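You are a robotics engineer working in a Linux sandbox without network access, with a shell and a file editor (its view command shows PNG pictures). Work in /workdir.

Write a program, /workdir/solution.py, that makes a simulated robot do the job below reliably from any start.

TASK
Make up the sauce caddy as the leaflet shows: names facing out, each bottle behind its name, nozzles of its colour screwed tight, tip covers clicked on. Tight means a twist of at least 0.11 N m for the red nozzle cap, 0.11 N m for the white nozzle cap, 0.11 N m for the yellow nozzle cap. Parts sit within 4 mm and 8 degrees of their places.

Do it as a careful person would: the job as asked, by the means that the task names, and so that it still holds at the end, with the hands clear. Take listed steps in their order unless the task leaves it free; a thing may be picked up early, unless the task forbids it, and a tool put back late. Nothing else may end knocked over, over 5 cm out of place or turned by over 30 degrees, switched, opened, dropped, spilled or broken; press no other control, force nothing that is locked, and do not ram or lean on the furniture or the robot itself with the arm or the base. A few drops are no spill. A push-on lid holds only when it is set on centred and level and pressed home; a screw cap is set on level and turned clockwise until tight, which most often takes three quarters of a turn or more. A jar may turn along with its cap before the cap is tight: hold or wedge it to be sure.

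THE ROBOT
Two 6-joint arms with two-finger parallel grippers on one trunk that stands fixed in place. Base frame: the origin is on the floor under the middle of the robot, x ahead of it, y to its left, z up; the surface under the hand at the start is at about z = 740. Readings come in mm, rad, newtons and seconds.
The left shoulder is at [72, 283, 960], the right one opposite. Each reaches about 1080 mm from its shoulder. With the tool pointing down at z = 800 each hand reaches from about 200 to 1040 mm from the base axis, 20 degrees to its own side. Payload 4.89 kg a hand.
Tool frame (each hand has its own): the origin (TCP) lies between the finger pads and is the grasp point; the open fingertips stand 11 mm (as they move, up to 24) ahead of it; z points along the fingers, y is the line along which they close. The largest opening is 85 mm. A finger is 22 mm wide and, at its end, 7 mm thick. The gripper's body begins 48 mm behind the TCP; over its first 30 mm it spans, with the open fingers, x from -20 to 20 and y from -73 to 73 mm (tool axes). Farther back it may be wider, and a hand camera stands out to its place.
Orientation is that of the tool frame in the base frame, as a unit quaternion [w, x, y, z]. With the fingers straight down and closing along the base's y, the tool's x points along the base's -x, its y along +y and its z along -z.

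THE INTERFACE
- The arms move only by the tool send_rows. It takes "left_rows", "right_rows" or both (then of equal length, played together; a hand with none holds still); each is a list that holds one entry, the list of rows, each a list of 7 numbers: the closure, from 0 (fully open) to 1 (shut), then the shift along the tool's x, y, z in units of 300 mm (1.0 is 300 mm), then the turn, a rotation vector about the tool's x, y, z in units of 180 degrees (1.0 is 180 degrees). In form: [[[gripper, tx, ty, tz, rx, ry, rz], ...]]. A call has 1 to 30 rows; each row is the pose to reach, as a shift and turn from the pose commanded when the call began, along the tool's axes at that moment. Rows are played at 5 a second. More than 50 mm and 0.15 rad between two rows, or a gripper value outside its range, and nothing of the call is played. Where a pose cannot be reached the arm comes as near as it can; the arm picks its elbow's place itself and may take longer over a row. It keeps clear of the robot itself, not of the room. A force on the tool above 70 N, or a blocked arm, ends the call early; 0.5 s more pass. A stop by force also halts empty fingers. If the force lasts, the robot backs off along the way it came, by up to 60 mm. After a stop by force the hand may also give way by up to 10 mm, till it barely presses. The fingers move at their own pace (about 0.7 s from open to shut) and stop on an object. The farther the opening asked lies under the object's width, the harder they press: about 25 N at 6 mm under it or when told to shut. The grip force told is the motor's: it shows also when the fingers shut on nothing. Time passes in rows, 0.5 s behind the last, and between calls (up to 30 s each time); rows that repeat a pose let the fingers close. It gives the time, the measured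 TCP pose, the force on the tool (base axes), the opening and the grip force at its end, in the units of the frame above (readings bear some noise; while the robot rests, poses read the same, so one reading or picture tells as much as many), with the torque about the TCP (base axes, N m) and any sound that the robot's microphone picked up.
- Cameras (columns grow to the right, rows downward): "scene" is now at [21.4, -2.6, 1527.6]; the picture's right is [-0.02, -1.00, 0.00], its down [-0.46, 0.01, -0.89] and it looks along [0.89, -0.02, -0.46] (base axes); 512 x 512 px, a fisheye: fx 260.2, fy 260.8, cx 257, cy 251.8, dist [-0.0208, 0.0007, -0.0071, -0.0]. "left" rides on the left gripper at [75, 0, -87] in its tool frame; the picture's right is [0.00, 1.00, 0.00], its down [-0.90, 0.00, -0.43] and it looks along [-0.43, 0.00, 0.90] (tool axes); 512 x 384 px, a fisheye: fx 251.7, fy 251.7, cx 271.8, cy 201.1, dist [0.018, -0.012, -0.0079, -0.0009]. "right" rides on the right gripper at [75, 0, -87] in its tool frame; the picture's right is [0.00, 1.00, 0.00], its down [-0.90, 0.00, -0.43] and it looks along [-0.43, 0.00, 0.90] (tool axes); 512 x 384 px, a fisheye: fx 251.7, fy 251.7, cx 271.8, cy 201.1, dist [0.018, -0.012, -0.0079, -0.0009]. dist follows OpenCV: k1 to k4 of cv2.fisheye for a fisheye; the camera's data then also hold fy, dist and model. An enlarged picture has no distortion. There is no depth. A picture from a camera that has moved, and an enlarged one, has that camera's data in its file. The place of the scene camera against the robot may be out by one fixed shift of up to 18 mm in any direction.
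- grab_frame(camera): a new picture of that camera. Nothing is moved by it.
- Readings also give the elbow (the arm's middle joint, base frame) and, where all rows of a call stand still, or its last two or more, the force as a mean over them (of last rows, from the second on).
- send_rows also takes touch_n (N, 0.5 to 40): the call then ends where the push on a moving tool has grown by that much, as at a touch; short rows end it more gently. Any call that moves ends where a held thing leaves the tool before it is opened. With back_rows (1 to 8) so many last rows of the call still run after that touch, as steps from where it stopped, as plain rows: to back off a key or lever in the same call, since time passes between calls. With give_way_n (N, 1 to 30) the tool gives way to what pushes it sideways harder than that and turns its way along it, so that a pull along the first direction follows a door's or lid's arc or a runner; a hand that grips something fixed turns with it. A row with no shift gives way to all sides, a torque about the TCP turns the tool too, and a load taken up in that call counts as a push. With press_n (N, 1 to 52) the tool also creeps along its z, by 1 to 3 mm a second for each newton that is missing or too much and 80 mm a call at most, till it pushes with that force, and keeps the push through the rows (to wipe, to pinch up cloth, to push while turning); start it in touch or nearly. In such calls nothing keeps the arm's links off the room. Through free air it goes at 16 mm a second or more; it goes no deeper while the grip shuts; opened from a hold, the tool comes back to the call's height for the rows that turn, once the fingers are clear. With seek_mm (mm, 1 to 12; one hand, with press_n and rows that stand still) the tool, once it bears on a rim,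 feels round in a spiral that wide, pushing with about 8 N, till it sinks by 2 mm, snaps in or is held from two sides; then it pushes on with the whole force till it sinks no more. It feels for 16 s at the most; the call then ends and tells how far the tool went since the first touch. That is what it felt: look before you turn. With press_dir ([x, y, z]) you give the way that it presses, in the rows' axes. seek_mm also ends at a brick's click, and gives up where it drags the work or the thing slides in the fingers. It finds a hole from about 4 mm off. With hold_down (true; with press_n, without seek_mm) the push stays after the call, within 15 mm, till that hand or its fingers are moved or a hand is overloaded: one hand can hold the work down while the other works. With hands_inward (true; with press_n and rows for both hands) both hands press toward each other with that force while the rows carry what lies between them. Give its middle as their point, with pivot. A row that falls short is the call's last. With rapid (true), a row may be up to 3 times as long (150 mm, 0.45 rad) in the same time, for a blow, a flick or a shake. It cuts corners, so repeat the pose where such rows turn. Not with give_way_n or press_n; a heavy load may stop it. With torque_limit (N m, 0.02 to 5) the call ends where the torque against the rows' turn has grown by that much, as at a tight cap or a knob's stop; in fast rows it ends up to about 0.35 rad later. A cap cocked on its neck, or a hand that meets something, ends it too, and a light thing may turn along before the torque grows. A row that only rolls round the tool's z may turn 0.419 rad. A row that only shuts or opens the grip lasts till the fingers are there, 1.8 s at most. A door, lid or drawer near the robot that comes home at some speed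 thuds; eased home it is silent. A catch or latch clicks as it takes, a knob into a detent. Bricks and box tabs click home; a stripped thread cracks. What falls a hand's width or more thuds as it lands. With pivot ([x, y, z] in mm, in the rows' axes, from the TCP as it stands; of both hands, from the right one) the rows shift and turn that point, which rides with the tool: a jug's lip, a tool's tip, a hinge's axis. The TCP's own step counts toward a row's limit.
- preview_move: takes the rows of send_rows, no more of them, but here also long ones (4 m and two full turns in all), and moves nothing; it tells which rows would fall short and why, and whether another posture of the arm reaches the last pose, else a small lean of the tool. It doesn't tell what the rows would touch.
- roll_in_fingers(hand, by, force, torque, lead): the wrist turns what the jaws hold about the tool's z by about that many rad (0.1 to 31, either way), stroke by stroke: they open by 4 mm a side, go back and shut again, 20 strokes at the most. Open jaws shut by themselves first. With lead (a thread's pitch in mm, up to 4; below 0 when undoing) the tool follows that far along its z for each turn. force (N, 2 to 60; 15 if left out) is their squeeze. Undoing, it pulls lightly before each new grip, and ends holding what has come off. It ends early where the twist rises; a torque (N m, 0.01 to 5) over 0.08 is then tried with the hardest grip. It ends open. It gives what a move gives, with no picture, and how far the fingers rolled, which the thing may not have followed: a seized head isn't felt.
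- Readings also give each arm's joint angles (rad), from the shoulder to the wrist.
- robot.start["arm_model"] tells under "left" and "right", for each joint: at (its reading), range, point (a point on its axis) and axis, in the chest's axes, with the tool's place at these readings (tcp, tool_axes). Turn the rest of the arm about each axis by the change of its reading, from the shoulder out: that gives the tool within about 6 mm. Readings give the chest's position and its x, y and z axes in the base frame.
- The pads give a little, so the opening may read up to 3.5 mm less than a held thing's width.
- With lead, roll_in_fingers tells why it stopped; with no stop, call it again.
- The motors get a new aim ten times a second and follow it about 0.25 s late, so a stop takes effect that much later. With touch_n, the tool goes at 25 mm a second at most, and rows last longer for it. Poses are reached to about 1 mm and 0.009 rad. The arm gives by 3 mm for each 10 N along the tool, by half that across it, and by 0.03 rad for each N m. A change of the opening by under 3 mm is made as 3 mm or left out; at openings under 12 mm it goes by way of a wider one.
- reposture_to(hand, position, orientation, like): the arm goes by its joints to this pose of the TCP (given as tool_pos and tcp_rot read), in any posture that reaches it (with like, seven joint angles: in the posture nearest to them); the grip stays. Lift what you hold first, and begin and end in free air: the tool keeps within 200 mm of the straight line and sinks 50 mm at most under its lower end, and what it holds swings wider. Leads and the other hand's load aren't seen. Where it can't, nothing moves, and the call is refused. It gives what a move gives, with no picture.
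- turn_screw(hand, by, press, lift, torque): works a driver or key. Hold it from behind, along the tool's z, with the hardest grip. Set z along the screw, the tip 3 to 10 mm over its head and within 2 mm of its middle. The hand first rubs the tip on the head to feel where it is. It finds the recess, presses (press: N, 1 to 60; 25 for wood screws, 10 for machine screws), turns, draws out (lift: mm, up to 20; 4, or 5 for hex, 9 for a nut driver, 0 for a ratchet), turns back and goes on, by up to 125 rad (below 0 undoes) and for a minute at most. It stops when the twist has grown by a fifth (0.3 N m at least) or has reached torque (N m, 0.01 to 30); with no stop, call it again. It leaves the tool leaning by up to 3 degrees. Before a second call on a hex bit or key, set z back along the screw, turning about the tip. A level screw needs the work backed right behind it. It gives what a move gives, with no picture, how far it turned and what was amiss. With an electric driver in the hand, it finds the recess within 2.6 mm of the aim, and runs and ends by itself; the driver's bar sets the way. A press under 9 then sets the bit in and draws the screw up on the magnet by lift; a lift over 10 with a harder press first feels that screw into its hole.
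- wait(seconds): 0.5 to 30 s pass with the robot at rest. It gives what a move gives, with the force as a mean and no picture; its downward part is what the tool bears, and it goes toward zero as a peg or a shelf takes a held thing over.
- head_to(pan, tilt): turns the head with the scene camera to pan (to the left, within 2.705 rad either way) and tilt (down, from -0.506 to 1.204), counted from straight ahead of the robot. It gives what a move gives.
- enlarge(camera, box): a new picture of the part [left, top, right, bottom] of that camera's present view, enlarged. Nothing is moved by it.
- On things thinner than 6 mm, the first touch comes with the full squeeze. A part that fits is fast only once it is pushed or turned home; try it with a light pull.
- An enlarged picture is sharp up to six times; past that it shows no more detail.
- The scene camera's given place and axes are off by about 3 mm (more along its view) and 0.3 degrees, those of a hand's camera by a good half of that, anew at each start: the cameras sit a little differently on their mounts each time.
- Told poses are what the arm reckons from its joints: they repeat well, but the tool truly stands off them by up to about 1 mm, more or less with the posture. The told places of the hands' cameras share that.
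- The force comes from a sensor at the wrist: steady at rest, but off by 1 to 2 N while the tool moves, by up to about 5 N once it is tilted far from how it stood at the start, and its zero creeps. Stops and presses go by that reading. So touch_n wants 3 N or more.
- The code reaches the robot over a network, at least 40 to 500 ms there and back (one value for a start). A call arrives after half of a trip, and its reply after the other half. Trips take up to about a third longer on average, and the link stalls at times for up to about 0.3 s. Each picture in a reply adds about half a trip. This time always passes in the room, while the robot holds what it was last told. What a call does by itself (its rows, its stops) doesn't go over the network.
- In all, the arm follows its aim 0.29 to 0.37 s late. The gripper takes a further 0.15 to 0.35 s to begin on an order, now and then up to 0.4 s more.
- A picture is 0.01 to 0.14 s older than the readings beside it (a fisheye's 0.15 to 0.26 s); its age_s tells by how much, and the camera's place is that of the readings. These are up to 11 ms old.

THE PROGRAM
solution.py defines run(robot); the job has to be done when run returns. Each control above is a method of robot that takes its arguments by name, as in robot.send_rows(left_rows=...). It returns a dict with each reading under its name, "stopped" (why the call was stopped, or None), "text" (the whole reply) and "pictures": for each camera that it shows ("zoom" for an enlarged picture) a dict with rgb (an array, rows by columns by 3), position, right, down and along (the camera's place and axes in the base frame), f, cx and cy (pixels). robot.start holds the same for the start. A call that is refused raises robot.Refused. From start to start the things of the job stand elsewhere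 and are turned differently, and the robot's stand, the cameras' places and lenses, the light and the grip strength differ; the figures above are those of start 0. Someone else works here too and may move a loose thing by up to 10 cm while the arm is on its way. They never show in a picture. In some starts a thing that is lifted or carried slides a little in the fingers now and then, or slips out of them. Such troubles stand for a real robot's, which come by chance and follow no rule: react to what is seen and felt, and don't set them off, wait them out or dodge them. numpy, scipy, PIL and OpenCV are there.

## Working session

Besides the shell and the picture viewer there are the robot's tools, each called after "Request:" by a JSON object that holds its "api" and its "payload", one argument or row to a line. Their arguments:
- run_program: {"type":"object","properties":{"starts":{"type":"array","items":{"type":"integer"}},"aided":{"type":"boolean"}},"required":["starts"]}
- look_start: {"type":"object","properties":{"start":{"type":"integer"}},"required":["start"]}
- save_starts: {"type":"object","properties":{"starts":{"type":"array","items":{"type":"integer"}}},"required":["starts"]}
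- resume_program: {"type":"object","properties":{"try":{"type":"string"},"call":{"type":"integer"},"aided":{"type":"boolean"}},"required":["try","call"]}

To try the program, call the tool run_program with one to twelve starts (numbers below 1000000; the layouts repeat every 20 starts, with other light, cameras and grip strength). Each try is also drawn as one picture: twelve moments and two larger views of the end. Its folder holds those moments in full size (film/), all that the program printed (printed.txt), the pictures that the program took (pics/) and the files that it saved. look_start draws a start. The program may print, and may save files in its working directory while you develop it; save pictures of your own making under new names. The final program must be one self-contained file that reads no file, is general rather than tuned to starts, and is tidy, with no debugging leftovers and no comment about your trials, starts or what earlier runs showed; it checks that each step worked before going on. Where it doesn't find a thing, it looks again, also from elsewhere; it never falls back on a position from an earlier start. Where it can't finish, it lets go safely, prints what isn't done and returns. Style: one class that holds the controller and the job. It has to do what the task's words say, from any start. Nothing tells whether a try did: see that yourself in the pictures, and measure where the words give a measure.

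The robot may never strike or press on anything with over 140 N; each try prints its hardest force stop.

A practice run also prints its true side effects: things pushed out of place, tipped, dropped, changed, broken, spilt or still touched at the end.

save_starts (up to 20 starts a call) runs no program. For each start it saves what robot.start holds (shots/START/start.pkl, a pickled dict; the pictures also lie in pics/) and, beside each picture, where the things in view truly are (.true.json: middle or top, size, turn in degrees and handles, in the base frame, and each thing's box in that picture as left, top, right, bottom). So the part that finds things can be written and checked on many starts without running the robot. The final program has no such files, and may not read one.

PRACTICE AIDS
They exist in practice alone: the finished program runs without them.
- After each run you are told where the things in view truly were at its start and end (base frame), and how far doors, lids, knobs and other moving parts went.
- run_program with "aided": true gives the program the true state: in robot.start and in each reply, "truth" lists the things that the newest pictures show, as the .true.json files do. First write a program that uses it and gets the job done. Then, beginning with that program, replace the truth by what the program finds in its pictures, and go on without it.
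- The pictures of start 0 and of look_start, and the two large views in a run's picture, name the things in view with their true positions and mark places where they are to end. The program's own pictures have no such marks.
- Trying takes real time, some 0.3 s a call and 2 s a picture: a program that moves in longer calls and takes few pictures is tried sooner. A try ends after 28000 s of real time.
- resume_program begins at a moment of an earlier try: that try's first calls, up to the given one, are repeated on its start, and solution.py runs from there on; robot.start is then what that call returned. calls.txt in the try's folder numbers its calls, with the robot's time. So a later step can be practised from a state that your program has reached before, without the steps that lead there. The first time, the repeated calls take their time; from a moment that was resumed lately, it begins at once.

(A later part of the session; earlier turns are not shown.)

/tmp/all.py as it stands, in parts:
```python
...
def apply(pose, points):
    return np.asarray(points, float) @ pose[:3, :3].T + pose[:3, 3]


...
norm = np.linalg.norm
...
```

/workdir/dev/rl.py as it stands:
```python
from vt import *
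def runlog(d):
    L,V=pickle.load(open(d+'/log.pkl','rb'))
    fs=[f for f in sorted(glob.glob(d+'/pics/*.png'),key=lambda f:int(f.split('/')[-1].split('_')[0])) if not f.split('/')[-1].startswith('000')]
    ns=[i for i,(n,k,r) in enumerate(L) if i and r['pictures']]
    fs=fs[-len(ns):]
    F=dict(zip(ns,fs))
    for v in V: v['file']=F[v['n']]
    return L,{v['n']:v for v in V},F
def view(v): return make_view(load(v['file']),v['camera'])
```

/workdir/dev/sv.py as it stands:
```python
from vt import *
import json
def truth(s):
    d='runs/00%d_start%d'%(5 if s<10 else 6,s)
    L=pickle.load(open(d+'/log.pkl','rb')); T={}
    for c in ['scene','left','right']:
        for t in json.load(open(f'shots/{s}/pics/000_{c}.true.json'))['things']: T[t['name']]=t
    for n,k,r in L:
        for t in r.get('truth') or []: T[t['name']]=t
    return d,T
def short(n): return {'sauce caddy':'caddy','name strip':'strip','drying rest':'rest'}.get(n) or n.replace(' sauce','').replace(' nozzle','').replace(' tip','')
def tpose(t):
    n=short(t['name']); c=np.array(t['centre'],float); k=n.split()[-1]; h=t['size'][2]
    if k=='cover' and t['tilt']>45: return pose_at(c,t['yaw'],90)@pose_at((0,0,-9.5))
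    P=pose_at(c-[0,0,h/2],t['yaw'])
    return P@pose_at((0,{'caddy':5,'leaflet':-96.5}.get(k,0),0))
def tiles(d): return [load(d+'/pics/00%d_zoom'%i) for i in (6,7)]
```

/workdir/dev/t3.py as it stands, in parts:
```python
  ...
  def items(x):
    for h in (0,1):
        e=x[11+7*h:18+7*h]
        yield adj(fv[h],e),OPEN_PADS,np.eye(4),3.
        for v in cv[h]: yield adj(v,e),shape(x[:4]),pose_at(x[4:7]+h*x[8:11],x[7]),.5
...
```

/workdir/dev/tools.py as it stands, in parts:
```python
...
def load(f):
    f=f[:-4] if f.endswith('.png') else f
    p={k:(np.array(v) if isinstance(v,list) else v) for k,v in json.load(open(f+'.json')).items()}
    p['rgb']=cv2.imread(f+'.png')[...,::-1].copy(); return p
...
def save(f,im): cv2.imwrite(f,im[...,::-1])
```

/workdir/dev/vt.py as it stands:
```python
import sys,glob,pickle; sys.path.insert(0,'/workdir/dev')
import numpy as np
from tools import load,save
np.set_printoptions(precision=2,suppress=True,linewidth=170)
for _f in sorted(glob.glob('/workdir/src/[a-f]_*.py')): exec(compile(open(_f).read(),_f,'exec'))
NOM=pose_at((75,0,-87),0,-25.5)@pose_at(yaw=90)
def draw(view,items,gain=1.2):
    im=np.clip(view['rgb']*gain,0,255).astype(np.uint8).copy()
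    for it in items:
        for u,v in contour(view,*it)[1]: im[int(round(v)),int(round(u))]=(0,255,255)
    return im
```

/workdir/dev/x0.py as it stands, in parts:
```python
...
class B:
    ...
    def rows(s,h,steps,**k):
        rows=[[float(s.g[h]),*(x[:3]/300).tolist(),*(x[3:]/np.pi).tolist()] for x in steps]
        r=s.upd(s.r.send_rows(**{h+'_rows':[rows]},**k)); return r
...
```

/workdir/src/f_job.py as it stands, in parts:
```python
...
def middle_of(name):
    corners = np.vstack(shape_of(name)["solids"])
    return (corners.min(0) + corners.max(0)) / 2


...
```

```bash
cd /workdir; cut -c1-190 runs/013_start0/printed.txt | sed -n 26,62p; sed -n '90,96p;124,130p' runs/013_start0/calls.txt | cut -c1-250
```

```text
#47 fetch strip 2.64 ('right', (0, 0), array([ 761.98, -257.53,  813.48,  -90.57,    0.  ]))
#52 pick strip [ 761.  -265.9  774.5] yaw -90.4 lean 0 0.91 err [ 0.  -0.9 -0.5] dyaw -0.4
#57    right {'touch_n': 6} [760.8, -257.8, 813.3] F [-0.1, -0.3, 0.7] T [0.04, -0.01, 0.02] w 27.50
#64 refit caddy [645.5  13.6 764.3] yaw 103.4 lean 0 0.99 err [0.7 0.6 0.3] dyaw -0.6
#68    right {'touch_n': 8} [675.3, 11.6, 860.8] F [-0.4, 0.0, 1.4] T [-0.08, -0.04, -0.02] w 4.00 stopped in row 6 (right hand): the force on the tool changed by as much as was asked; the c
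#70 in hand strip moved [-0.22  0.26  0.  ] [0.  0.  0.1] 1.00
#70 refit caddy [645.5  13.7 764.2] yaw 103.4 lean 0 0.97 err [0.7 0.8 0.2] dyaw -0.6
#78    right {'touch_n': 7} [682.7, 13.9, 821.1] F [0.6, 0.4, 1.2] T [-0.09, -0.05, 0.09] w 4.00 stopped in row 13 (right hand): the force on the tool changed by as much as was asked; the co
#79 refit caddy [645.2  13.8 764.2] yaw 103.4 lean 0 0.97 err [0.4 0.8 0.2] dyaw -0.6
#79 strip down [-104.25    0.74   -0.55  103.75    0.7    -0.22]
#81 fetch red bottle 0.03 ('left', (0, 0), array([534.08, 394.08, 845.67,  10.  ,   0.  ]))
#87 pick red bottle [534.5 393.8 810.2] yaw -0.0 lean 0 1.00 err [ 0.5 -0.2 -0.8]
#92    left {'touch_n': 6} [534.7, 393.8, 844.7] F [-0.5, 0.4, -0.3] T [-0.06, -0.05, 0.01] w 78.30
#94    left {} [534.4, 393.7, 914.1] F [-0.3, 0.3, -0.6] T [-0.02, -0.04, 0.01] w 27.90 stopped in row 8 (left hand): the held thing left the tool; the commanded pose is now the measured one
Trouble: the red bottle slipped out of the fingers.
#97 inspect red bottle [534.5 392.6 810.8] yaw -0.0 lean 0 0.86 [0.94] err [ 0.5  0.6 -0.2]
#97 fetch red bottle 0.03 ('left', (0, 0), array([534.5 , 392.59, 845.71,  10.  ,   0.  ]))
#100 pick red bottle [535.  392.5 810.4] yaw -0.0 lean 0 0.98 err [ 1.   0.5 -0.6]
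#105    left {'touch_n': 6} [535.0, 392.7, 845.6] F [-0.3, 0.9, 0.4] T [-0.14, -0.02, 0.01] w 78.10
#111 in hand red bottle moved [ 0.15  0.16 -0.1 ] [ 0.1  -0.26 -0.01] 0.92
#111 refit caddy [645.5  13.6 764. ] yaw 103.7 lean 0 1.00 err [0.7 0.7 0. ] dyaw -0.3
#115    left {'touch_n': 5} [658.0, -57.2, 854.5] F [-0.3, 0.0, -1.7] T [-0.02, 0.02, 0.02] w 49.90 stopped in row 16 (left hand): the force on the tool changed by as much as was asked; the 
#115 bottle down [ 0.43 -0.58 -0.47]
#117 fetch white bottle 0.03 ('left', (0, 0), array([513.83, 145.05, 846.07, -20.  ,   0.  ]))
#120 pick white bottle [514.1 145.  811.1] yaw -0.0 lean 0 0.98 err [ 0.1 -0.   0.1]
#125    left {'touch_n': 6} [514.1, 145.7, 846.5] F [-0.3, 0.1, 0.0] T [-0.01, -0.04, 0.01] w 78.30
#128    left {} [513.1, 145.1, 1002.6] F [-0.4, 0.2, -0.8] T [-0.01, -0.06, 0.0] w 28.40 heard: thud stopped in row 5 (left hand): the held thing left the tool; the commanded pose is now the
Trouble: the white bottle slipped out of the fingers.
#129    left {} [513.2, 145.1, 1002.7] F [-0.5, 0.1, -0.3] T [0.0, -0.07, 0.0] w 84.70 heard: thud
#131 inspect white bottle not seen 0.00
Trouble: the white bottle is nowhere to be seen.
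Trouble: the white bottle is nowhere to be seen.
Trouble: the white bottle is nowhere to be seen.
Traceback (most recent call last):
  File "solution.py", line 1305, in run
    try: _run(_Log(robot))
         ~~~~^^^^^^^^^^^^^
90 163.9 s send_rows
91 165.2 s send_rows
92 167.2 s send_rows
93 169.6 s send_rows
94 171.7 s send_rows
95 173.7 s send_rows
96 175.4 s send_rows
124 223.4 s send_rows
125 225.4 s send_rows
126 228.1 s send_rows
127 230.5 s send_rows
128 232.2 s send_rows
129 234.4 s send_rows
130 235.9 s send_rows
```

View /workdir/runs/013_start0/film.png

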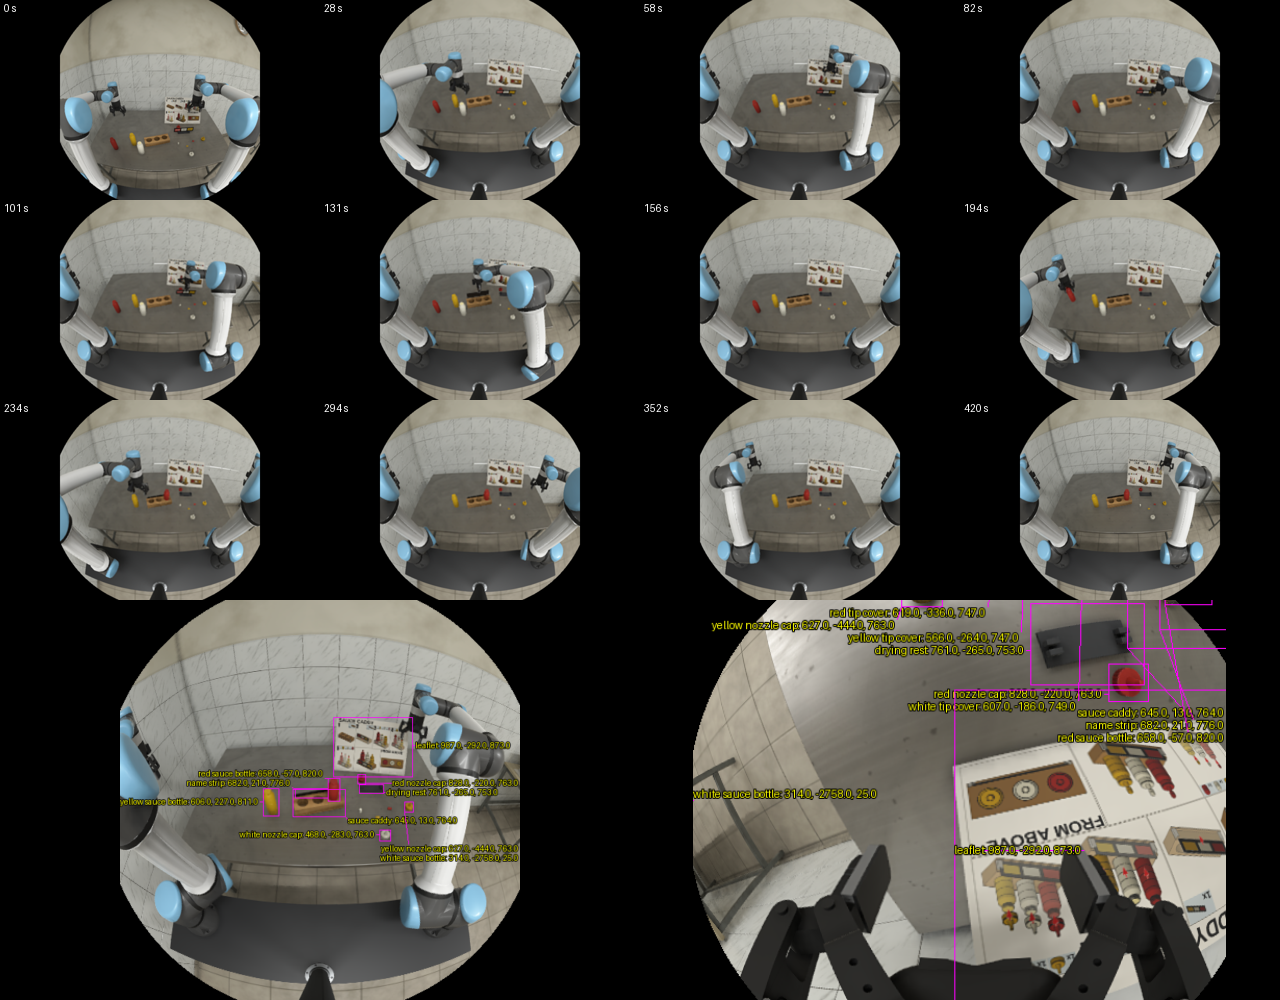

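```bash
cd /workdir && cat > dev/calls.py <<'E'
import sys,pickle,numpy as np
np.set_printoptions(precision=1,suppress=True,linewidth=220)
L,_=pickle.load(open(sys.argv[1]+'/log.pkl','rb')); h=sys.argv[2]
for rng in sys.argv[3:]:
    a,b=map(int,rng.split('-'))
    for i in range(a,b+1):
        n,k,r=L[i]; rows=k.get(h+'_rows'); o={x:y for x,y in k.items() if not x.endswith('_rows') and x not in('box','press_dir')}
        s=''
        if rows: R=np.array(rows[0]); s='%d rows c%.2f d%s r%s'%(len(R),R[-1,0],R[-1,1:4]*300,R[-1,4:]*180)
        if h+'_tool_pos' in r: print(i,n[:4],s,o or '','t%.1f'%r['time_s'],r[h+'_tool_pos'],'w',r[h+'_grip_width'],'g',r[h+'_grip_force'],'F',r[h+'_contact_force'],r.get('heard') or '',(r['stopped'] or '')[:45])
        else: print(i,n,o)
E
python dev/calls.py runs/013_start0 left 92-95 105-111 125-129;  grep -h "hardest press" runs/013_start1/printed.txt | head -1 | cut -c1-250; grep -n "Trouble" runs/013_start1/printed.txt runs/013_start8/printed.txt | cut -c1-150
```

```text
92 send 6 rows c0.08 d[ 0.1  0.  12. ] r[0. 0. 0.] {'touch_n': 6} t167.2 [534.7, 393.8, 844.7] w 78.3 g 0.1 F [-0.5, 0.4, -0.3]  
93 send 2 rows c1.00 d[0. 0. 0.] r[0. 0. 0.]  t169.6 [534.8, 393.9, 844.8] w 49.9 g 24.6 F [-0.2, 0.5, -0.5]  
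94 send 8 rows c1.00 d[ -0.3  -0.  -70. ] r[ 0. -0. -0.]  t171.7 [534.4, 393.7, 914.1] w 27.9 g 2.2 F [-0.3, 0.3, -0.6]  stopped in row 8 (left hand): the held thing 
95 send 2 rows c0.00 d[0. 0. 0.] r[0. 0. 0.]  t173.7 [534.1, 393.6, 914.5] w 85.1 g 0.1 F [-0.1, 0.4, -0.2]  
105 send 7 rows c0.08 d[-0.  0. 12.] r[ 0. -0. -0.] {'touch_n': 6} t187.3 [535.0, 392.7, 845.6] w 78.1 g 0.0 F [-0.3, 0.9, 0.4]  
106 send 2 rows c1.00 d[0. 0. 0.] r[0. 0. 0.]  t189.8 [535.1, 392.6, 845.7] w 49.9 g 24.6 F [-0.1, 0.3, 0.1]  
107 send 8 rows c1.00 d[  0.   -0.1 -70. ] r[ 0.  0. -0.]  t192.2 [535.0, 392.8, 915.6] w 49.9 g 24.8 F [-0.6, -0.2, -3.4]  
108 send 5 rows c1.00 d[  0.   -0.2 -89.4] r[-0.1  0.  -0. ]  t194.1 [534.8, 393.0, 1004.7] w 49.9 g 24.7 F [-0.2, 0.9, -3.0]  
109 send 14 rows c1.00 d[ -40.6 -464.9    1.5] r[-0.2  0.1 36.8]  t197.7 [656.4, -58.2, 1002.9] w 49.9 g 24.7 F [-0.2, 0.5, -2.8]  
110 send 5 rows c1.00 d[-0.7  1.2 84.2] r[-0.1 -0.2 -0.1]  t199.5 [658.5, -56.8, 919.0] w 49.9 g 24.4 F [-0.1, 0.3, -2.5]  
111 enlarge {'camera': 'left'}
125 send 6 rows c0.08 d[-0.  0. 12.] r[-0. -0. -0.] {'touch_n': 6} t225.4 [514.1, 145.7, 846.5] w 78.3 g 0.0 F [-0.3, 0.1, 0.0]  
126 send 2 rows c1.00 d[0. 0. 0.] r[0. 0. 0.]  t228.1 [514.0, 145.5, 846.7] w 49.5 g 25.0 F [-0.3, 0.2, -0.1]  
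127 send 8 rows c1.00 d[  0.3  -0.2 -70. ] r[-0. -0. -0.]  t230.5 [513.4, 145.5, 916.5] w 49.5 g 24.7 F [-0.4, 0.3, -3.1]  
128 send 5 rows c1.00 d[  0.3  -0.2 -88.5] r[-0.2  0.  -0. ]  t232.2 [513.1, 145.1, 1002.6] w 28.4 g 2.1 F [-0.4, 0.2, -0.8] thud stopped in row 5 (left hand): the held thing 
129 send 2 rows c0.00 d[0. 0. 0.] r[0. 0. 0.]  t234.4 [513.2, 145.1, 1002.7] w 84.7 g 0.0 F [-0.5, 0.1, -0.3] thud 
#287    left {'touch_n': 4} [717.0, -147.6, 908.1] F [0.5, -0.8, 1.4] T [-0.01, 0.08, 0.0] w 41.70 the right forearm leant on something, up to 46 N hardest press of base, trunk or arm so far: 43 N stopped in row 7 (left hand): the force on the tool c
runs/013_start1/printed.txt:63:Trouble: the left arm fell short.
runs/013_start1/printed.txt:225:Trouble: the red cover slipped out of the fingers.
runs/013_start1/printed.txt:287:Trouble: the white cover did not click on.
runs/013_start1/printed.txt:297:Trouble: the white cover did not click on.
runs/013_start1/printed.txt:309:Trouble: the white cover did not click on.
runs/013_start1/printed.txt:319:Trouble: the white cover did not click on.
runs/013_start1/printed.txt:333:    raise Trouble(f"the {name} did not click on")
runs/013_start1/printed.txt:334:<run_path>.Trouble: the white cover did not click on
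runs/013_start8/printed.txt:146:Trouble: the white cover did not click on.
runs/013_start8/printed.txt:155:Trouble: the yellow cover is not where it was.
```

```bash
cd /workdir && sed -i "s/extra=\[l\[:200\] for l in r\['text'\].split('\\\\n') if not l.startswith(('left_','right_','chest','head','time_s'))/extra=[l.split('; the commanded')[0].replace('the force on the tool changed by as much as was asked','touch')[:160] for l in r['text'].split('\\\\n') if not l.startswith(('left_','right_','chest','head','time_s','hardest press'))/" dev/dbg.py && grep -c "hardest press" dev/dbg.py; sed -e 's/hardest press of base, trunk or arm so far: 43 N//' -e 's/the force on the tool changed.*/touch/' -e 's/the torque grew.*/torque/' runs/013_start1/printed.txt | grep -v "^#[0-9]*    [a-z]* {} .*w [0-9.]* *$" | cut -c1-220 | sed -n '55,150p'
```

```text
1
#150    right {'touch_n': 5} [713.9, -74.4, 860.9] F [1.4, 0.0, -2.6] T [0.04, 0.2, 0.01] w 49.10 stopped in row 14 (right hand): touch
#150 bottle down [-0.38 -0.18  5.07]
#152 plans {'right': ((3.4430332864285678), (array([ 711.16, -220.05,  827.83,   18.  ,   65.  ]), 13)), 'left': (inf, False)}
#152 fetch red cap 3.45 ('right', (0, 0), array([ 591.35, -146.51,  764.35,   10.  ,    0.  ]))
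#157 pick red cap [ 591.3 -145.3  762.9] yaw -0.0 lean 0 0.99 err [ 0.3 -0.3 -0.1]
#162    right {'touch_n': 6} [591.0, -145.9, 764.0] F [0.7, 0.1, 1.0] T [0.01, 0.1, -0.01] w 64.40
#167 refit caddy [ 720.  -145.9  764. ] yaw 91.7 lean 0 0.95 err [-0.8  0.1 -0. ] dyaw -0.3
#173    left {} [576.1, -245.8, 973.5] F [0.5, -1.7, 1.0] T [-0.05, 0.23, 0.25] w 60.00 left hand out of reach, approached as far as the arm can: row 10 (row 10: the arm would meet the robot's body; short by 4.0 mm and 0
Trouble: the left arm fell short.
#173 plans {'right': ((2.356667496605157), (array([ 709.79, -219.66,  842.52,   12.  ,   75.  ]), 33)), 'left': (inf, False)}
#177 refit caddy [ 718.5 -146.7  764. ] yaw 91.5 lean 0 0.83 err [-2.3 -0.7 -0. ] dyaw -0.5
#188 hold red bottle [ 718.3 -218.8  820. ] yaw 91.5 lean 0 0.98 err [ 0.3 -0.8 -0. ]
#192    left {'touch_n': 6} [707.9, -221.0, 842.6] F [0.9, -2.6, 0.8] T [-0.04, 0.23, 0.43] w 60.00
#194 in hand red cap moved [0.02 0.07 1.3 ] [ 0.32 -0.23  0.01] 0.87
#194 neck red bottle [ 717.5 -218.   819.6] yaw 91.5 lean 0 0.96 err [-0.5  0.  -0.4]
#198    right {'touch_n': 4} [717.8, -218.3, 906.8] F [0.9, -0.5, 0.2] T [-0.03, 0.15, 0.0] w 41.10 stopped in row 7 (right hand): touch
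#198 cap on [ -0.11   0.06 134.95]
#199    right {'press_n': 6, 'torque_limit': 0.2} [718.1, -218.5, 904.8] F [0.0, -0.2, 5.6] T [-0.15, 0.3, 0.02] w 41.10
#199 stroke 239.74 132.95
#206    right {'press_n': 6, 'torque_limit': 0.2} [718.3, -218.5, 903.3] F [-1.0, 0.0, 6.3] T [-0.03, 0.12, 0.0] w 41.10
#206 stroke 239.90 131.45
#213    right {'press_n': 6, 'torque_limit': 0.2} [718.0, -218.2, 901.6] F [0.3, 0.1, 0.6] T [0.1, 0.09, -0.22] w 41.10 stopped in row 28 (right hand): torque
#213 stroke 236.78 129.75
#220 twists [0.42]
#220   truth cap [718.0, -219.0, 901.0] -25.00 bottle 179.00 holder F [1.1, -0.5, 0.7] [-0.17, 0.16, -0.03]
#224 plans {'right': ((6.279166212355124), (array([ 706.4 , -146.87,  827.86,    0.  ,   65.  ]), 12)), 'left': ((4.2705984348830315), (array([ 705.93, -146.87,  842.55,    0.  ,   75.  ]), 33))}
#224 fetch white cap 6.28 ('right', (0, 0), array([ 633.63, -374.13,  764.92,  -10.  ,    0.  ]))
#224 relay white cap 0.29 4.87 [ 625. -245.  740.] right (0, 0)
#232 pick white cap [ 633.7 -374.1  763.9] yaw -0.0 lean 0 0.97 err [-0.3 -0.1  0.9]
#237    right {'touch_n': 6} [633.6, -373.4, 764.8] F [0.5, -0.7, -0.2] T [0.11, 0.07, 0.01] w 64.40
#246    right {'touch_n': 4} [624.7, -244.2, 764.6] F [0.8, 0.0, 0.4] T [0.01, 0.12, 0.0] w 41.70 stopped in row 6 (right hand): touch
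#248 fetch white cap 4.87 ('left', (0, 0), array([ 624.95, -244.29,  765.05,  -20.17,   -0.05]))
#255 pick white cap [ 625.1 -245.1  763.7] yaw -10.2 lean 0 0.99 err [ 0.1 -1.1  0.7]
#260    left {'touch_n': 6} [624.5, -244.8, 764.6] F [-0.3, -0.5, 0.7] T [0.02, -0.05, 0.0] w 64.40
#266 refit caddy [ 716.6 -147.3  764. ] yaw 91.4 lean 0 0.52 err [-4.2 -1.3  0. ] dyaw -0.6
#277 hold white bottle [ 717.2 -147.   819.3] yaw 91.4 lean 0 0.81 err [ 1.2 -0.  -0.7]
#281    right {'touch_n': 6} [703.9, -146.4, 842.9] F [0.4, -1.8, 0.6] T [0.06, 0.08, 0.28] w 60.40 the right forearm leant on something, up to 8 N
#282    right {} [703.9, -146.5, 843.0] F [0.2, -2.3, 0.5] T [0.08, 0.11, 0.28] w 50.00 the right forearm leant on something, up to 24 N
#283 in hand white cap moved [-0.14 -0.05  0.15] [-0.07  0.3   0.  ] 0.97
#283 neck white bottle [ 716.6 -147.   819.9] yaw 91.4 lean 0 0.93 err [ 0.6  0.  -0.1]
#284    left {} [717.2, -146.6, 918.7] F [-0.3, -0.2, 0.7] T [0.0, -0.02, 0.01] w 41.70 the right forearm leant on something, up to 23 N
#285    left {} [716.8, -147.8, 917.7] F [-0.2, 0.0, 0.6] T [-0.05, 0.0, -0.01] w 41.70 the right forearm leant on something, up to 23 N
#286    left {} [716.9, -147.8, 917.8] F [0.0, 0.1, 0.6] T [-0.05, 0.01, -0.01] w 41.70 the right forearm leant on something, up to 22 N
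#287    left {'touch_n': 4} [717.0, -147.6, 908.1] F [0.5, -0.8, 1.4] T [-0.01, 0.08, 0.0] w 41.70 the right forearm leant on something, up to 46 N  stopped in row 7 (left hand): touch
#287 cap on [ -0.21   0.04 134.8 ]
#288    left {'press_n': 6, 'torque_limit': 0.2} [717.0, -147.0, 906.0] F [-1.8, 1.5, 5.8] T [-0.06, 0.03, 0.02] w 41.70 the right forearm leant on something, up to 17 N 
#288 stroke 240.01 132.70
#289    left {} [717.0, -147.0, 905.9] F [0.0, -0.2, 0.8] T [-0.02, 0.0, -0.01] w 54.40 the right forearm leant on something, up to 5 N 
#290    left {} [716.7, -147.8, 903.7] F [-0.3, -0.1, 0.4] T [-0.04, -0.04, 0.0] w 54.40 the right forearm leant on something, up to 9 N 
#291    left {} [717.4, -147.1, 906.4] F [-0.2, 0.0, 0.2] T [-0.04, -0.04, -0.03] w 54.40 the right forearm leant on something, up to 9 N 
#292    left {} [717.1, -147.1, 905.4] F [-0.4, -0.2, 0.4] T [-0.04, -0.05, -0.01] w 54.40 the right forearm leant on something, up to 8 N 
#293    left {} [717.1, -147.1, 906.4] F [-0.2, 0.0, 0.3] T [-0.06, -0.01, 0.0] w 54.40 the right forearm leant on something, up to 9 N 
#294    left {} [716.6, -146.8, 906.7] F [-0.2, -2.8, 0.3] T [-0.1, 0.01, 0.0] w 41.70 the right forearm leant on something, up to 16 N 
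#295    left {'press_n': 6, 'torque_limit': 0.2} [717.0, -146.7, 904.7] F [-1.1, -0.8, 5.9] T [-0.03, 0.05, 0.03] w 41.70 
#295 stroke 240.17 131.40
#296    left {} [716.9, -146.7, 904.8] F [0.0, -0.1, 0.3] T [-0.05, 0.0, 0.02] w 54.40 the right forearm leant on something, up to 8 N 
#297    left {} [717.0, -146.8, 901.8] F [-0.5, -0.2, 0.4] T [-0.02, -0.07, 0.0] w 54.40 the right forearm leant on something, up to 8 N 
#298    left {} [716.9, -146.6, 904.7] F [0.1, -0.3, 0.6] T [-0.02, 0.02, -0.02] w 54.40 the right forearm leant on something, up to 8 N 
#299    left {} [716.7, -146.5, 905.0] F [-0.1, -0.2, 0.3] T [-0.03, -0.01, -0.01] w 54.40 the right forearm leant on something, up to 8 N 
#300    left {} [718.0, -146.4, 904.7] F [-0.6, -0.3, 0.4] T [-0.01, -0.09, -0.01] w 54.40 the right forearm leant on something, up to 8 N 
#301    left {} [717.3, -146.9, 905.3] F [-0.8, -1.0, 3.2] T [-0.01, -0.07, 0.0] w 41.70 the right forearm leant on something, up to 12 N 
#302    left {'press_n': 6, 'torque_limit': 0.2} [717.2, -147.2, 903.3] F [-0.6, 0.5, 1.9] T [-0.07, -0.04, -0.2] w 41.70 the right forearm leant on something, up to 33 N  stopped in row 28 (left hand): torque
#302 stroke 235.40 130.00
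#303    left {} [717.1, -147.2, 903.4] F [-0.2, -0.1, 0.5] T [-0.04, -0.03, -0.01] w 54.40 the right forearm leant on something, up to 8 N 
#304    left {} [717.1, -147.1, 903.2] F [-0.3, -0.3, 0.5] T [-0.01, -0.04, -0.01] w 54.40 the right forearm leant on something, up to 7 N 
#305    left {} [717.0, -147.0, 903.1] F [-0.3, -0.3, 0.4] T [-0.01, -0.03, 0.0] w 54.40 the right forearm leant on something, up to 5 N 
#306    left {} [717.6, -147.7, 903.3] F [-0.3, -0.2, 0.5] T [-0.03, -0.04, 0.0] w 54.40 the right forearm leant on something, up to 6 N 
#307    left {} [717.6, -147.6, 903.3] F [-0.4, -0.2, 0.4] T [-0.02, -0.05, -0.01] w 54.40 the right forearm leant on something, up to 6 N 
#308    left {} [717.0, -147.1, 903.5] F [-1.2, -2.2, 1.3] T [-0.04, 0.05, -0.01] w 41.70 the right forearm leant on something, up to 32 N 
#310 twists [0.16 0.54]
#310   truth cap [717.0, -147.0, 901.0] 90.00 bottle -89.00 holder F [0.6, 1.1, 0.5] [0.01, 0.09, -0.33]
#314 plans {'right': ((0.9657945359614621), (array([704.27, -70.32, 842.57, -42.  ,  75.  ]), 33)), 'left': ((2.415729668984151), (array([702.33, -74.68, 842.57,  -6.  ,  75.  ]), 33))}
#314 fetch yellow cap 0.97 ('right', (0, 0), array([567.61, -20.35, 764.82,  30.  ,   0.  ]))
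#321 pick yellow cap [566.8 -19.1 763.5] yaw -0.0 lean 0 0.99 err [-0.2 -0.1  0.5]
#326    right {'touch_n': 6} [566.5, -19.0, 765.2] F [0.7, 0.6, -0.4] T [-0.08, 0.1, 0.0] w 63.90 
#332 refit caddy [ 713.7 -146.6  764. ] yaw 91.7 lean 0 0.81 err [-7.1 -0.6  0. ] dyaw -0.3
#343 hold yellow bottle [714.2 -74.3 819.8] yaw 91.7 lean 0 0.92 err [ 0.2 -0.3 -0.2]
#347    left {'touch_n': 6} [704.0, -65.7, 842.7] F [-0.2, -2.0, -0.1] T [0.0, 0.06, 0.29] w 59.70 
#349 in hand yellow cap moved [ 0.   -0.07  0.18] [-0.19  0.21  0.  ] 0.96
#349 neck yellow bottle [713.5 -74.4 819.5] yaw 91.7 lean 0 0.90 err [-0.5 -0.4 -0.5]
#353    right {'touch_n': 4} [713.5, -74.5, 908.3] F [0.6, 0.2, 0.3] T [0.03, 0.01, 0.02] w 42.00  stopped in row 8 (right hand): touch
#353 cap on [ -0.13   0.22 134.79]
#354    right {'press_n': 6, 'torque_limit': 0.2} [714.0, -74.8, 906.4] F [-1.0, -1.8, 5.7] T [0.13, 0.2, 0.01] w 42.00 
#354 stroke 239.63 132.89
#361    right {'press_n': 6, 'torque_limit': 0.2} [713.9, -73.9, 904.0] F [-2.2, 0.0, 5.8] T [-0.05, 0.19, 0.03] w 42.00 
#361 stroke 239.79 130.49
#368    right {'press_n': 6, 'torque_limit': 0.2} [713.9, -74.1, 902.2] F [1.7, -1.0, -0.8] T [0.04, 0.2, -0.2] w 42.00  stopped in row 28 (right hand): torque
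#368 stroke 236.76 128.70
#376 twists [0.22 0.37]
#376   truth cap [714.0, -74.0, 901.0] -95.00 bottle -51.00 holder F [-0.3, -2.0, -0.3] [0.03, 0.03, -0.1]
#380 fetch red cover 0.20 ('right', (4, 0), array([ 758.53, -537.87,  767.64,  -20.36,  -30.  ]))
#388 pick red cover [ 752.7 -535.9  747.2] yaw -20.4 lean 90 0.97 err [0.7 0.1 0.2] dyaw 0.6
#393    right {'touch_n': 6} [759.1, -537.8, 768.8] F [0.4, -0.5, 0.1] T [0.05, 0.09, -0.03] w 34.30 
#397    right {} [707.5, -303.5, 970.4] F [0.6, -1.1, 0.1] T [0.16, 0.04, 0.11] w 0.00 heard: thud  stopped in row 12 (right hand): the held thing left the tool; the commanded pose is now the measured one
Trouble: the red cover slipped out of the fingers.
#401 inspect red cover not seen 0.00
```

```bash
cd /workdir && cat > dev/pr.sh <<'E'
#!/bin/bash
# pr.sh run : compact printed log
sed -e 's/hardest press of base, trunk or arm so far: [0-9]* N//' -e 's/the force on the tool changed.*/touch/' -e 's/the torque grew.*/torque/' -e 's/; the commanded.*//' -e 's/ (\(left\|right\) hand)//' -e 's/ lean 0//' -e 's/yaw -0.0 //' runs/$1/printed.txt | grep -v "^#[0-9]*    [a-z]* {} .*w [0-9.]* *$" | cut -c1-200
E
chmod +x dev/pr.sh; dev/pr.sh 013_start1 | sed -n '150,200p'; python - <<'E'
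import pickle,numpy as np
np.set_printoptions(precision=2,suppress=True,linewidth=200)
for d,h,ns in (('013_start1','right',[276,277,278,281,282,287,302]),('013_start1','left',[173,192,287,302]),('013_start6','right',[213,215])):
    L,_=pickle.load(open('/workdir/runs/'+d+'/log.pkl','rb'))
    for n in ns:
        r=L[n][2]
        if h+'_elbow' in r: print(d,h,n,r[h+'_tool_pos'],np.degrees(r[h+'_joint angles']).round(),r[h+'_elbow'])
print(L[0][2]['arm_model']['right'])
E
```

```text
#401 inspect red cover not seen 0.00
#409 inspect red cover [ 559.  -358.3  746.9] yaw -14.2 lean 90 1.00 [1.   1.   0.78 0.77] err [-0.  -0.3 -0.1] dyaw -90.2
#409 fetch red cover 0.08 ('right', (4, 0), array([ 564.76, -359.78,  767.62,  -14.2 ,  -30.  ]))
#412 pick red cover [ 558.8 -358.2  747.3] yaw -14.2 lean 90 0.99 err [-0.2 -0.2  0.3] dyaw -90.2
#417    right {'touch_n': 6} [564.3, -359.4, 768.5] F [0.7, -0.6, 0.9] T [0.06, 0.06, -0.05] w 34.30 
#424 in hand red cover moved [ 0.83 -0.02 -0.95] [ 0.01  0.56 -0.03] 0.90
#424 nozzle red cap [ 720.4 -218.3  900.7] yaw 91.7 0.94 err [ 2.4 -0.3 -0.3]
#428    right {'touch_n': 5} [698.1, -219.1, 930.9] F [0.2, -0.8, 1.6] T [0.09, -0.07, 0.12] w 13.90  stopped in row 10: touch
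#428 cover on [-0.26 -0.21 38.8 ]
#429    right {'press_n': 12} [697.6, -218.8, 929.3] F [0.7, -0.9, 12.7] T [0.07, -0.16, 0.14] w 13.90 heard: snap 
#429 cover pressed snap [ 0.1   0.06 37.52]
#431 fetch white cover 0.35 ('right', (4, 0), array([ 652.33, -300.39,  767.85, -126.66,  -30.  ]))
#437 pick white cover [ 655.7 -296.2  747.1] yaw -125.3 lean 90 0.56 err [-0.3 -0.2  0.1] dyaw -0.3
#442    right {'touch_n': 6} [651.8, -300.5, 768.0] F [0.5, -1.0, -0.1] T [0.13, 0.06, 0.07] w 34.30 
#449 in hand white cover moved [-0.81  0.19  5.64] [ 0.   -6.42 -0.05] 0.58
#449 nozzle white cap [ 718.1 -146.5  901.2] yaw 91.7 0.84 err [1.1 0.5 0.2]
#453    right {'touch_n': 5} [702.4, -146.6, 937.7] F [0.9, -1.0, 1.9] T [0.08, 0.05, 0.16] w 14.50  stopped in row 6: touch
#453 cover on [ 0.16  0.03 46.99]
Trouble: the white cover did not click on.
#456 in hand white cover moved [-0.21  0.66 -1.1 ] [-0.02  1.73  0.06] 0.73
#456 nozzle white cap [ 718.  -146.4  901.1] yaw 91.7 0.77 err [1.  0.6 0.1]
#460    right {'touch_n': 5} [701.0, -146.5, 938.6] F [0.4, -1.1, 1.9] T [0.09, 0.05, 0.16] w 14.50  stopped in row 6: touch
#460 cover on [-0.42  0.52 47.1 ]
Trouble: the white cover did not click on.
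#463 in hand white cover moved [-0.71 -0.4   2.88] [-0.01 -2.72  0.01] 0.62
#463 nozzle white cap [ 718.9 -146.4  901.1] yaw 91.7 0.73 err [1.9 0.6 0.1]
#467    right {'touch_n': 5} [705.7, -146.1, 922.4] F [0.6, -1.1, 0.3] T [0.08, 0.01, 0.16] w 14.50 
#467 cover on [ 0.33 -0.42 31.56]
#468    right {'press_n': 12} [705.9, -146.4, 914.1] F [2.7, -1.6, 9.8] T [0.03, -0.16, 0.14] w 14.50 
#468 cover pressed None [ 0.01 -0.76 23.42]
Trouble: the white cover did not click on.
#471 in hand white cover moved [-0.53 -0.1  -1.35] [-0.    3.38  0.06] 0.71
#471 nozzle white cap [ 718.1 -146.   901. ] yaw 91.7 0.77 err [2.1 0.  0. ]
#475    right {'touch_n': 5} [703.3, -145.7, 938.9] F [0.9, -1.1, 1.8] T [0.07, 0.12, 0.16] w 14.50  stopped in row 6: touch
#475 cover on [ 0.22  0.14 47.19]
Trouble: the white cover did not click on.
Traceback (most recent call last):
  File "solution.py", line 1305, in run
    try: _run(_Log(robot))
         ~~~~^^^^^^^^^^^^^
  File "solution.py", line 1256, in run
    CaddyMaker(robot).work()
    ~~~~~~~~~~~~~~~~~~~~~~^^
  File "solution.py", line 1250, in work
    self.persist(step, colour)
    ~~~~~~~~~~~~^^^^^^^^^^^^^^
  File "solution.py", line 1238, in persist
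    return step(*arguments)
  File "solution.py", line 1227, in click_on_cover
    raise Trouble(f"the {name} did not click on")
<run_path>.Trouble: the white cover did not click on
013_start1 right 276 [655.3, -147.7, 855.5] [ 20.  54.   0. 117. 245. 109.   6.] [380.1, -298.0, 1211.1]
013_start1 right 278 [679.9, -148.1, 849.2] [ 19.  56.   0. 113. 243. 109.   5.] [389.2, -300.0, 1201.0]
013_start1 right 281 [703.9, -146.4, 842.9] [ 18.  57.   0. 109. 241. 107.   5.] [397.9, -303.0, 1189.9]
013_start1 right 282 [703.9, -146.5, 843.0] [ 18.  57.   0. 109. 241. 107.   5.] [397.9, -303.0, 1189.9]
013_start1 right 287 [703.9, -146.6, 843.0] [ 18.  57.   0. 109. 241. 107.   5.] [397.9, -303.0, 1189.9]
013_start1 right 302 [704.3, -146.6, 843.0] [ 18.  57.   0. 109. 241. 107.   5.] [398.0, -304.1, 1189.9]
013_start1 left 173 [576.1, -245.8, 973.5] [ 57.  54.   0.  63. 144. 150.  58.] [239.7, 127.0, 1210.0]
013_start1 left 192 [707.9, -221.0, 842.6] [ 49.  80.   0.  43. 184. 148.  25.] [329.1, 99.2, 1032.3]
013_start1 left 287 [717.0, -147.6, 908.1] [ 32.  60.   0.  34.  94.  90. 161.] [367.8, 219.8, 1175.0]
013_start1 left 302 [717.2, -147.2, 903.3] [ 32.  59.   0.  35.  95.  90. -75.] [367.0, 220.9, 1176.0]
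013_start6 right 213 [566.4, 211.1, 932.7] [ 57.  60.   0.  72. 184. 155.  35.] [252.0, -107.0, 1174.0]
013_start6 right 215 [566.5, 211.1, 932.8] [ 57.  60.   0.  72. 184. 155.  34.] [253.0, -106.8, 1173.9]
{'at': [0.16319, 0.17418, 0.0, 1.63712, 1.8113, 1.57097, 0.16127], 'range': [[-2.96706, 2.96706], [-1.65806, 1.95477], [0.0, 0.0], [0.03491, 2.86234], [-1.15192, 4.76475], [-2.96706, 2.96706], [-3.05433, 3.05433]], 'point': [[60.0, -420.0, 0.0], [37.6, -283.8, 0.0], [37.6, -283.8, 0.0], [131.5, -401.1, 418.6], [507.2, -339.3, 325.2], [486.5, -214.0, 325.2], [585.2, -197.7, 225.2]], 'axis': [[0.0, 0.0, 1.0], [-0.1625, 0.9867, 0.0], [0.0, 0.0, 0.0], [-0.1625, 0.9867, 0.0], [0.1625, -0.9867, 0.0], [-0.9867, -0.1625, 0.0], [0.0001, -0.0002, -1.0]], 'slides': [False, False, False, False, False, False, False], 'tcp': [585.2, -197.8, 83.2], 'tool_axes': [[-1.0, -0.002, -0.0001], [-0.002, 1.0, -0.0002], [0.0001, -0.0002, -1.0]]}
```

```bash
cd /workdir && python - <<'E'
import sys; sys.path.insert(0,'/workdir/dev')
from rl import *
L,V,F=runlog('runs/013_start1')
ims=[]
for n in (424,437,449,456,463,479):
    if n not in V: continue
    v=V[n]; w=view(v); im=np.clip(w['rgb'],0,255).astype(np.uint8); ims.append(im)
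L,V,F=runlog('runs/013_start8')
ims.append(np.clip(view(V[438])['rgb'],0,255).astype(np.uint8))
save('v/m.png',np.vstack([np.hstack(ims[:3]),np.hstack(ims[3:6])]))
E
```

```text
(no output)
```

View /workdir/v/m.png

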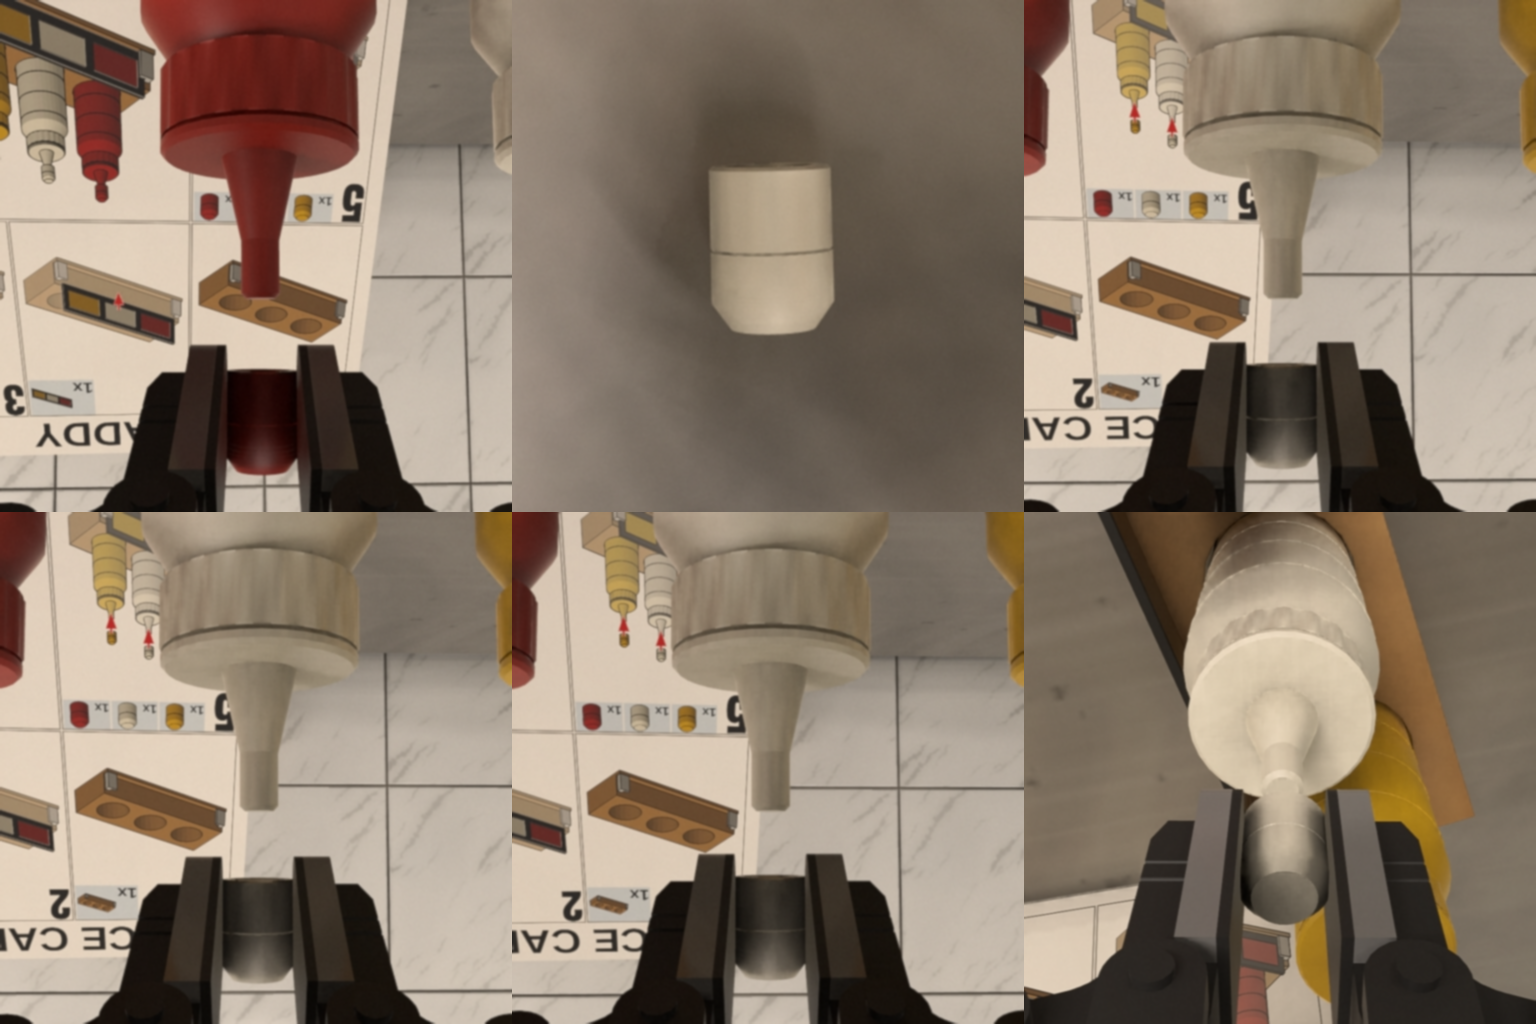

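```bash
cd /workdir && cat > dev/slides.py <<'E'
import sys; sys.path.insert(0,'/workdir/dev')
from rl import *
import sv
for d in sys.argv[1:]:
    L,V,F=runlog(d); seen=set(); out=[]
    for n,v in V.items():
        ld=v['loads'][v['hand']]
        if not ld: continue
        name,_,P=ld; T={sv.short(t['name']):t for t in L[n][2].get('truth') or []}
        if name not in T: continue
        H=v['tool']@P; e=np.array(T[name]['centre'])-apply(H,middle_of(name))
        if name in seen and norm(e)<1.6: continue
        seen.add(name); out.append('#%d %s %s t%s'%(n,name,(e@v['tool'][:3,:3]).round(1),T[name]['tilt']))
    print(d,*out,sep=' | ')
E
python dev/slides.py runs/011_start3 runs/013_start*; python -c "
import pickle
L,_=pickle.load(open('runs/013_start1/log.pkl','rb'))
for t in L[449][2]['truth']: print(t)" | cut -c1-260
```

```text
runs/011_start3 | #64 strip [ 1.3  0.2 -0.4] t0 | #97 red bottle [ 0.8  0.2 -0.5] t0 | #120 white bottle [-0.2  0.1 -0. ] t0 | #142 yellow bottle [ 0.6 -0.5 -0.6] t0 | #178 red cap [ 1.4 -0.1 -1.3] t1 | #232 white cap [ 1.3 -0.1 -0.4] t1 | #287 yellow cap [ 0.2  0.  -1.1] t0 | #331 red cover [ 0.3 -0.7 -0.1] t0 | #365 white cover [0.5 0.2 0.9] t1 | #399 yellow cover [-0.2 -0.   0.2] t0
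runs/013_start0 | #64 strip [ 1.3 -0.4  6.1] t2 | #111 red bottle [ 0.4 -0.5 -1.3] t0
runs/013_start1 | #68 strip [1.3 0.5 3.1] t1 | #103 red bottle [ 1.4  1.  -0.3] t0 | #123 white bottle [ 1.2 -0.2  0.3] t0 | #146 yellow bottle [ 0.  -0.1  6.4] t0 | #167 red cap [ 0.3  0.1 -0.7] t1 | #266 white cap [ 0.2 -0.   0.5] t0 | #332 yellow cap [ 0.3  0.6 -0.2] t0 | #424 red cover [ 0.3  0.4 -0.2] t1 | #449 white cover [0.4 0.  0.2] t0 | #456 white cover [-1.9  0.1  5.8] t0 | #463 white cover [-1.6  0.7  4. ] t0 | #471 white cover [-2.9  0.1  7. ] t0
runs/013_start6 | #65 strip [ 1.1 -0.1  5.7] t1 | #80 strip [ 1.2  1.  -0.6] t1 | #99 red bottle [-0.4 -0.3 -1.6] t0 | #119 white bottle [-0.7  0.  -0.6] t1 | #139 yellow bottle [-0.1  0.3  0.2] t0 | #161 red cap [ 1.   0.5 -0.5] t0 | #178 red cap [ 1.1  0.8 -1.1] t0
runs/013_start8 | #64 strip [-0.4  0.1 -1.1] t0 | #98 red bottle [ 0.1  0.8 -0.8] t0 | #118 white bottle [ 0.7  0.5 -0.2] t0 | #138 yellow bottle [-0.6 -0.2  0.2] t0 | #160 red cap [ 0.9 -0.2 -1. ] t1 | #225 white cap [-0.3 -0.   0. ] t0 | #318 yellow cap [ 1.   1.  -1.1] t0 | #413 red cover [-0.2  0.3 -0.3] t0 | #438 white cover [0.  0.8 0.2] t0 | #479 yellow cover [-0.6 -0.6 -0. ] t0
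{'name': 'sauce caddy', 'centre': [721.0, -146.0, 764.0], 'size': [230.0, 90.0, 49.0], 'yaw': 92.0, 'tilt': 0, 'foot_top_z': [740.0, 789.0]}
{'name': 'name strip', 'centre': [758.0, -147.0, 776.0], 'size': [208.0, 4.0, 55.0], 'yaw': 92.0, 'tilt': 0, 'foot_top_z': [749.0, 804.0]}
{'name': 'red sauce bottle', 'centre': [718.0, -218.0, 820.0], 'size': [50.0, 50.0, 142.0], 'yaw': -180.0, 'tilt': 0, 'foot_top_z': [749.0, 891.0]}
{'name': 'white sauce bottle', 'centre': [717.0, -147.0, 820.0], 'size': [50.0, 50.0, 142.0], 'yaw': -88.0, 'tilt': 0, 'foot_top_z': [749.0, 891.0]}
{'name': 'yellow sauce bottle', 'centre': [714.0, -74.0, 820.0], 'size': [50.0, 50.0, 142.0], 'yaw': -50.0, 'tilt': 0, 'foot_top_z': [749.0, 891.0]}
{'name': 'red nozzle cap', 'centre': [718.0, -218.0, 901.0], 'size': [42.0, 42.0, 47.0], 'yaw': -25.0, 'tilt': 0, 'foot_top_z': [877.0, 924.0]}
{'name': 'red tip cover', 'centre': [718.0, -218.0, 924.0], 'size': [14.0, 14.0, 19.0], 'yaw': 168.0, 'tilt': 0, 'foot_top_z': [914.0, 933.0]}
{'name': 'white nozzle cap', 'centre': [717.0, -147.0, 901.0], 'size': [42.0, 42.0, 47.0], 'yaw': 91.0, 'tilt': 0, 'foot_top_z': [877.0, 924.0]}
{'name': 'white tip cover', 'centre': [709.0, -147.0, 947.0], 'size': [14.0, 14.0, 19.0], 'yaw': -180.0, 'tilt': 0, 'foot_top_z': [937.0, 956.0]}
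{'name': 'yellow nozzle cap', 'centre': [714.0, -74.0, 901.0], 'size': [42.0, 42.0, 47.0], 'yaw': -94.0, 'tilt': 0, 'foot_top_z': [877.0, 924.0]}
{'name': 'yellow tip cover', 'centre': [723.0, -430.0, 747.0], 'size': [14.0, 14.0, 19.0], 'yaw': -113.0, 'tilt': 90, 'foot_top_z': [740.0, 754.0]}
{'name': 'drying rest', 'centre': [800.0, -347.0, 753.0], 'size': [130.0, 50.0, 26.0], 'yaw': -91.0, 'tilt': 0, 'foot_top_z': [740.0, 766.0]}
{'name': 'leaflet', 'centre': [982.0, -353.0, 873.0], 'size': [420.0, 193.0, 265.0], 'yaw': -95.0, 'tilt': 0, 'foot_top_z': [740.0, 1005.0]}
```

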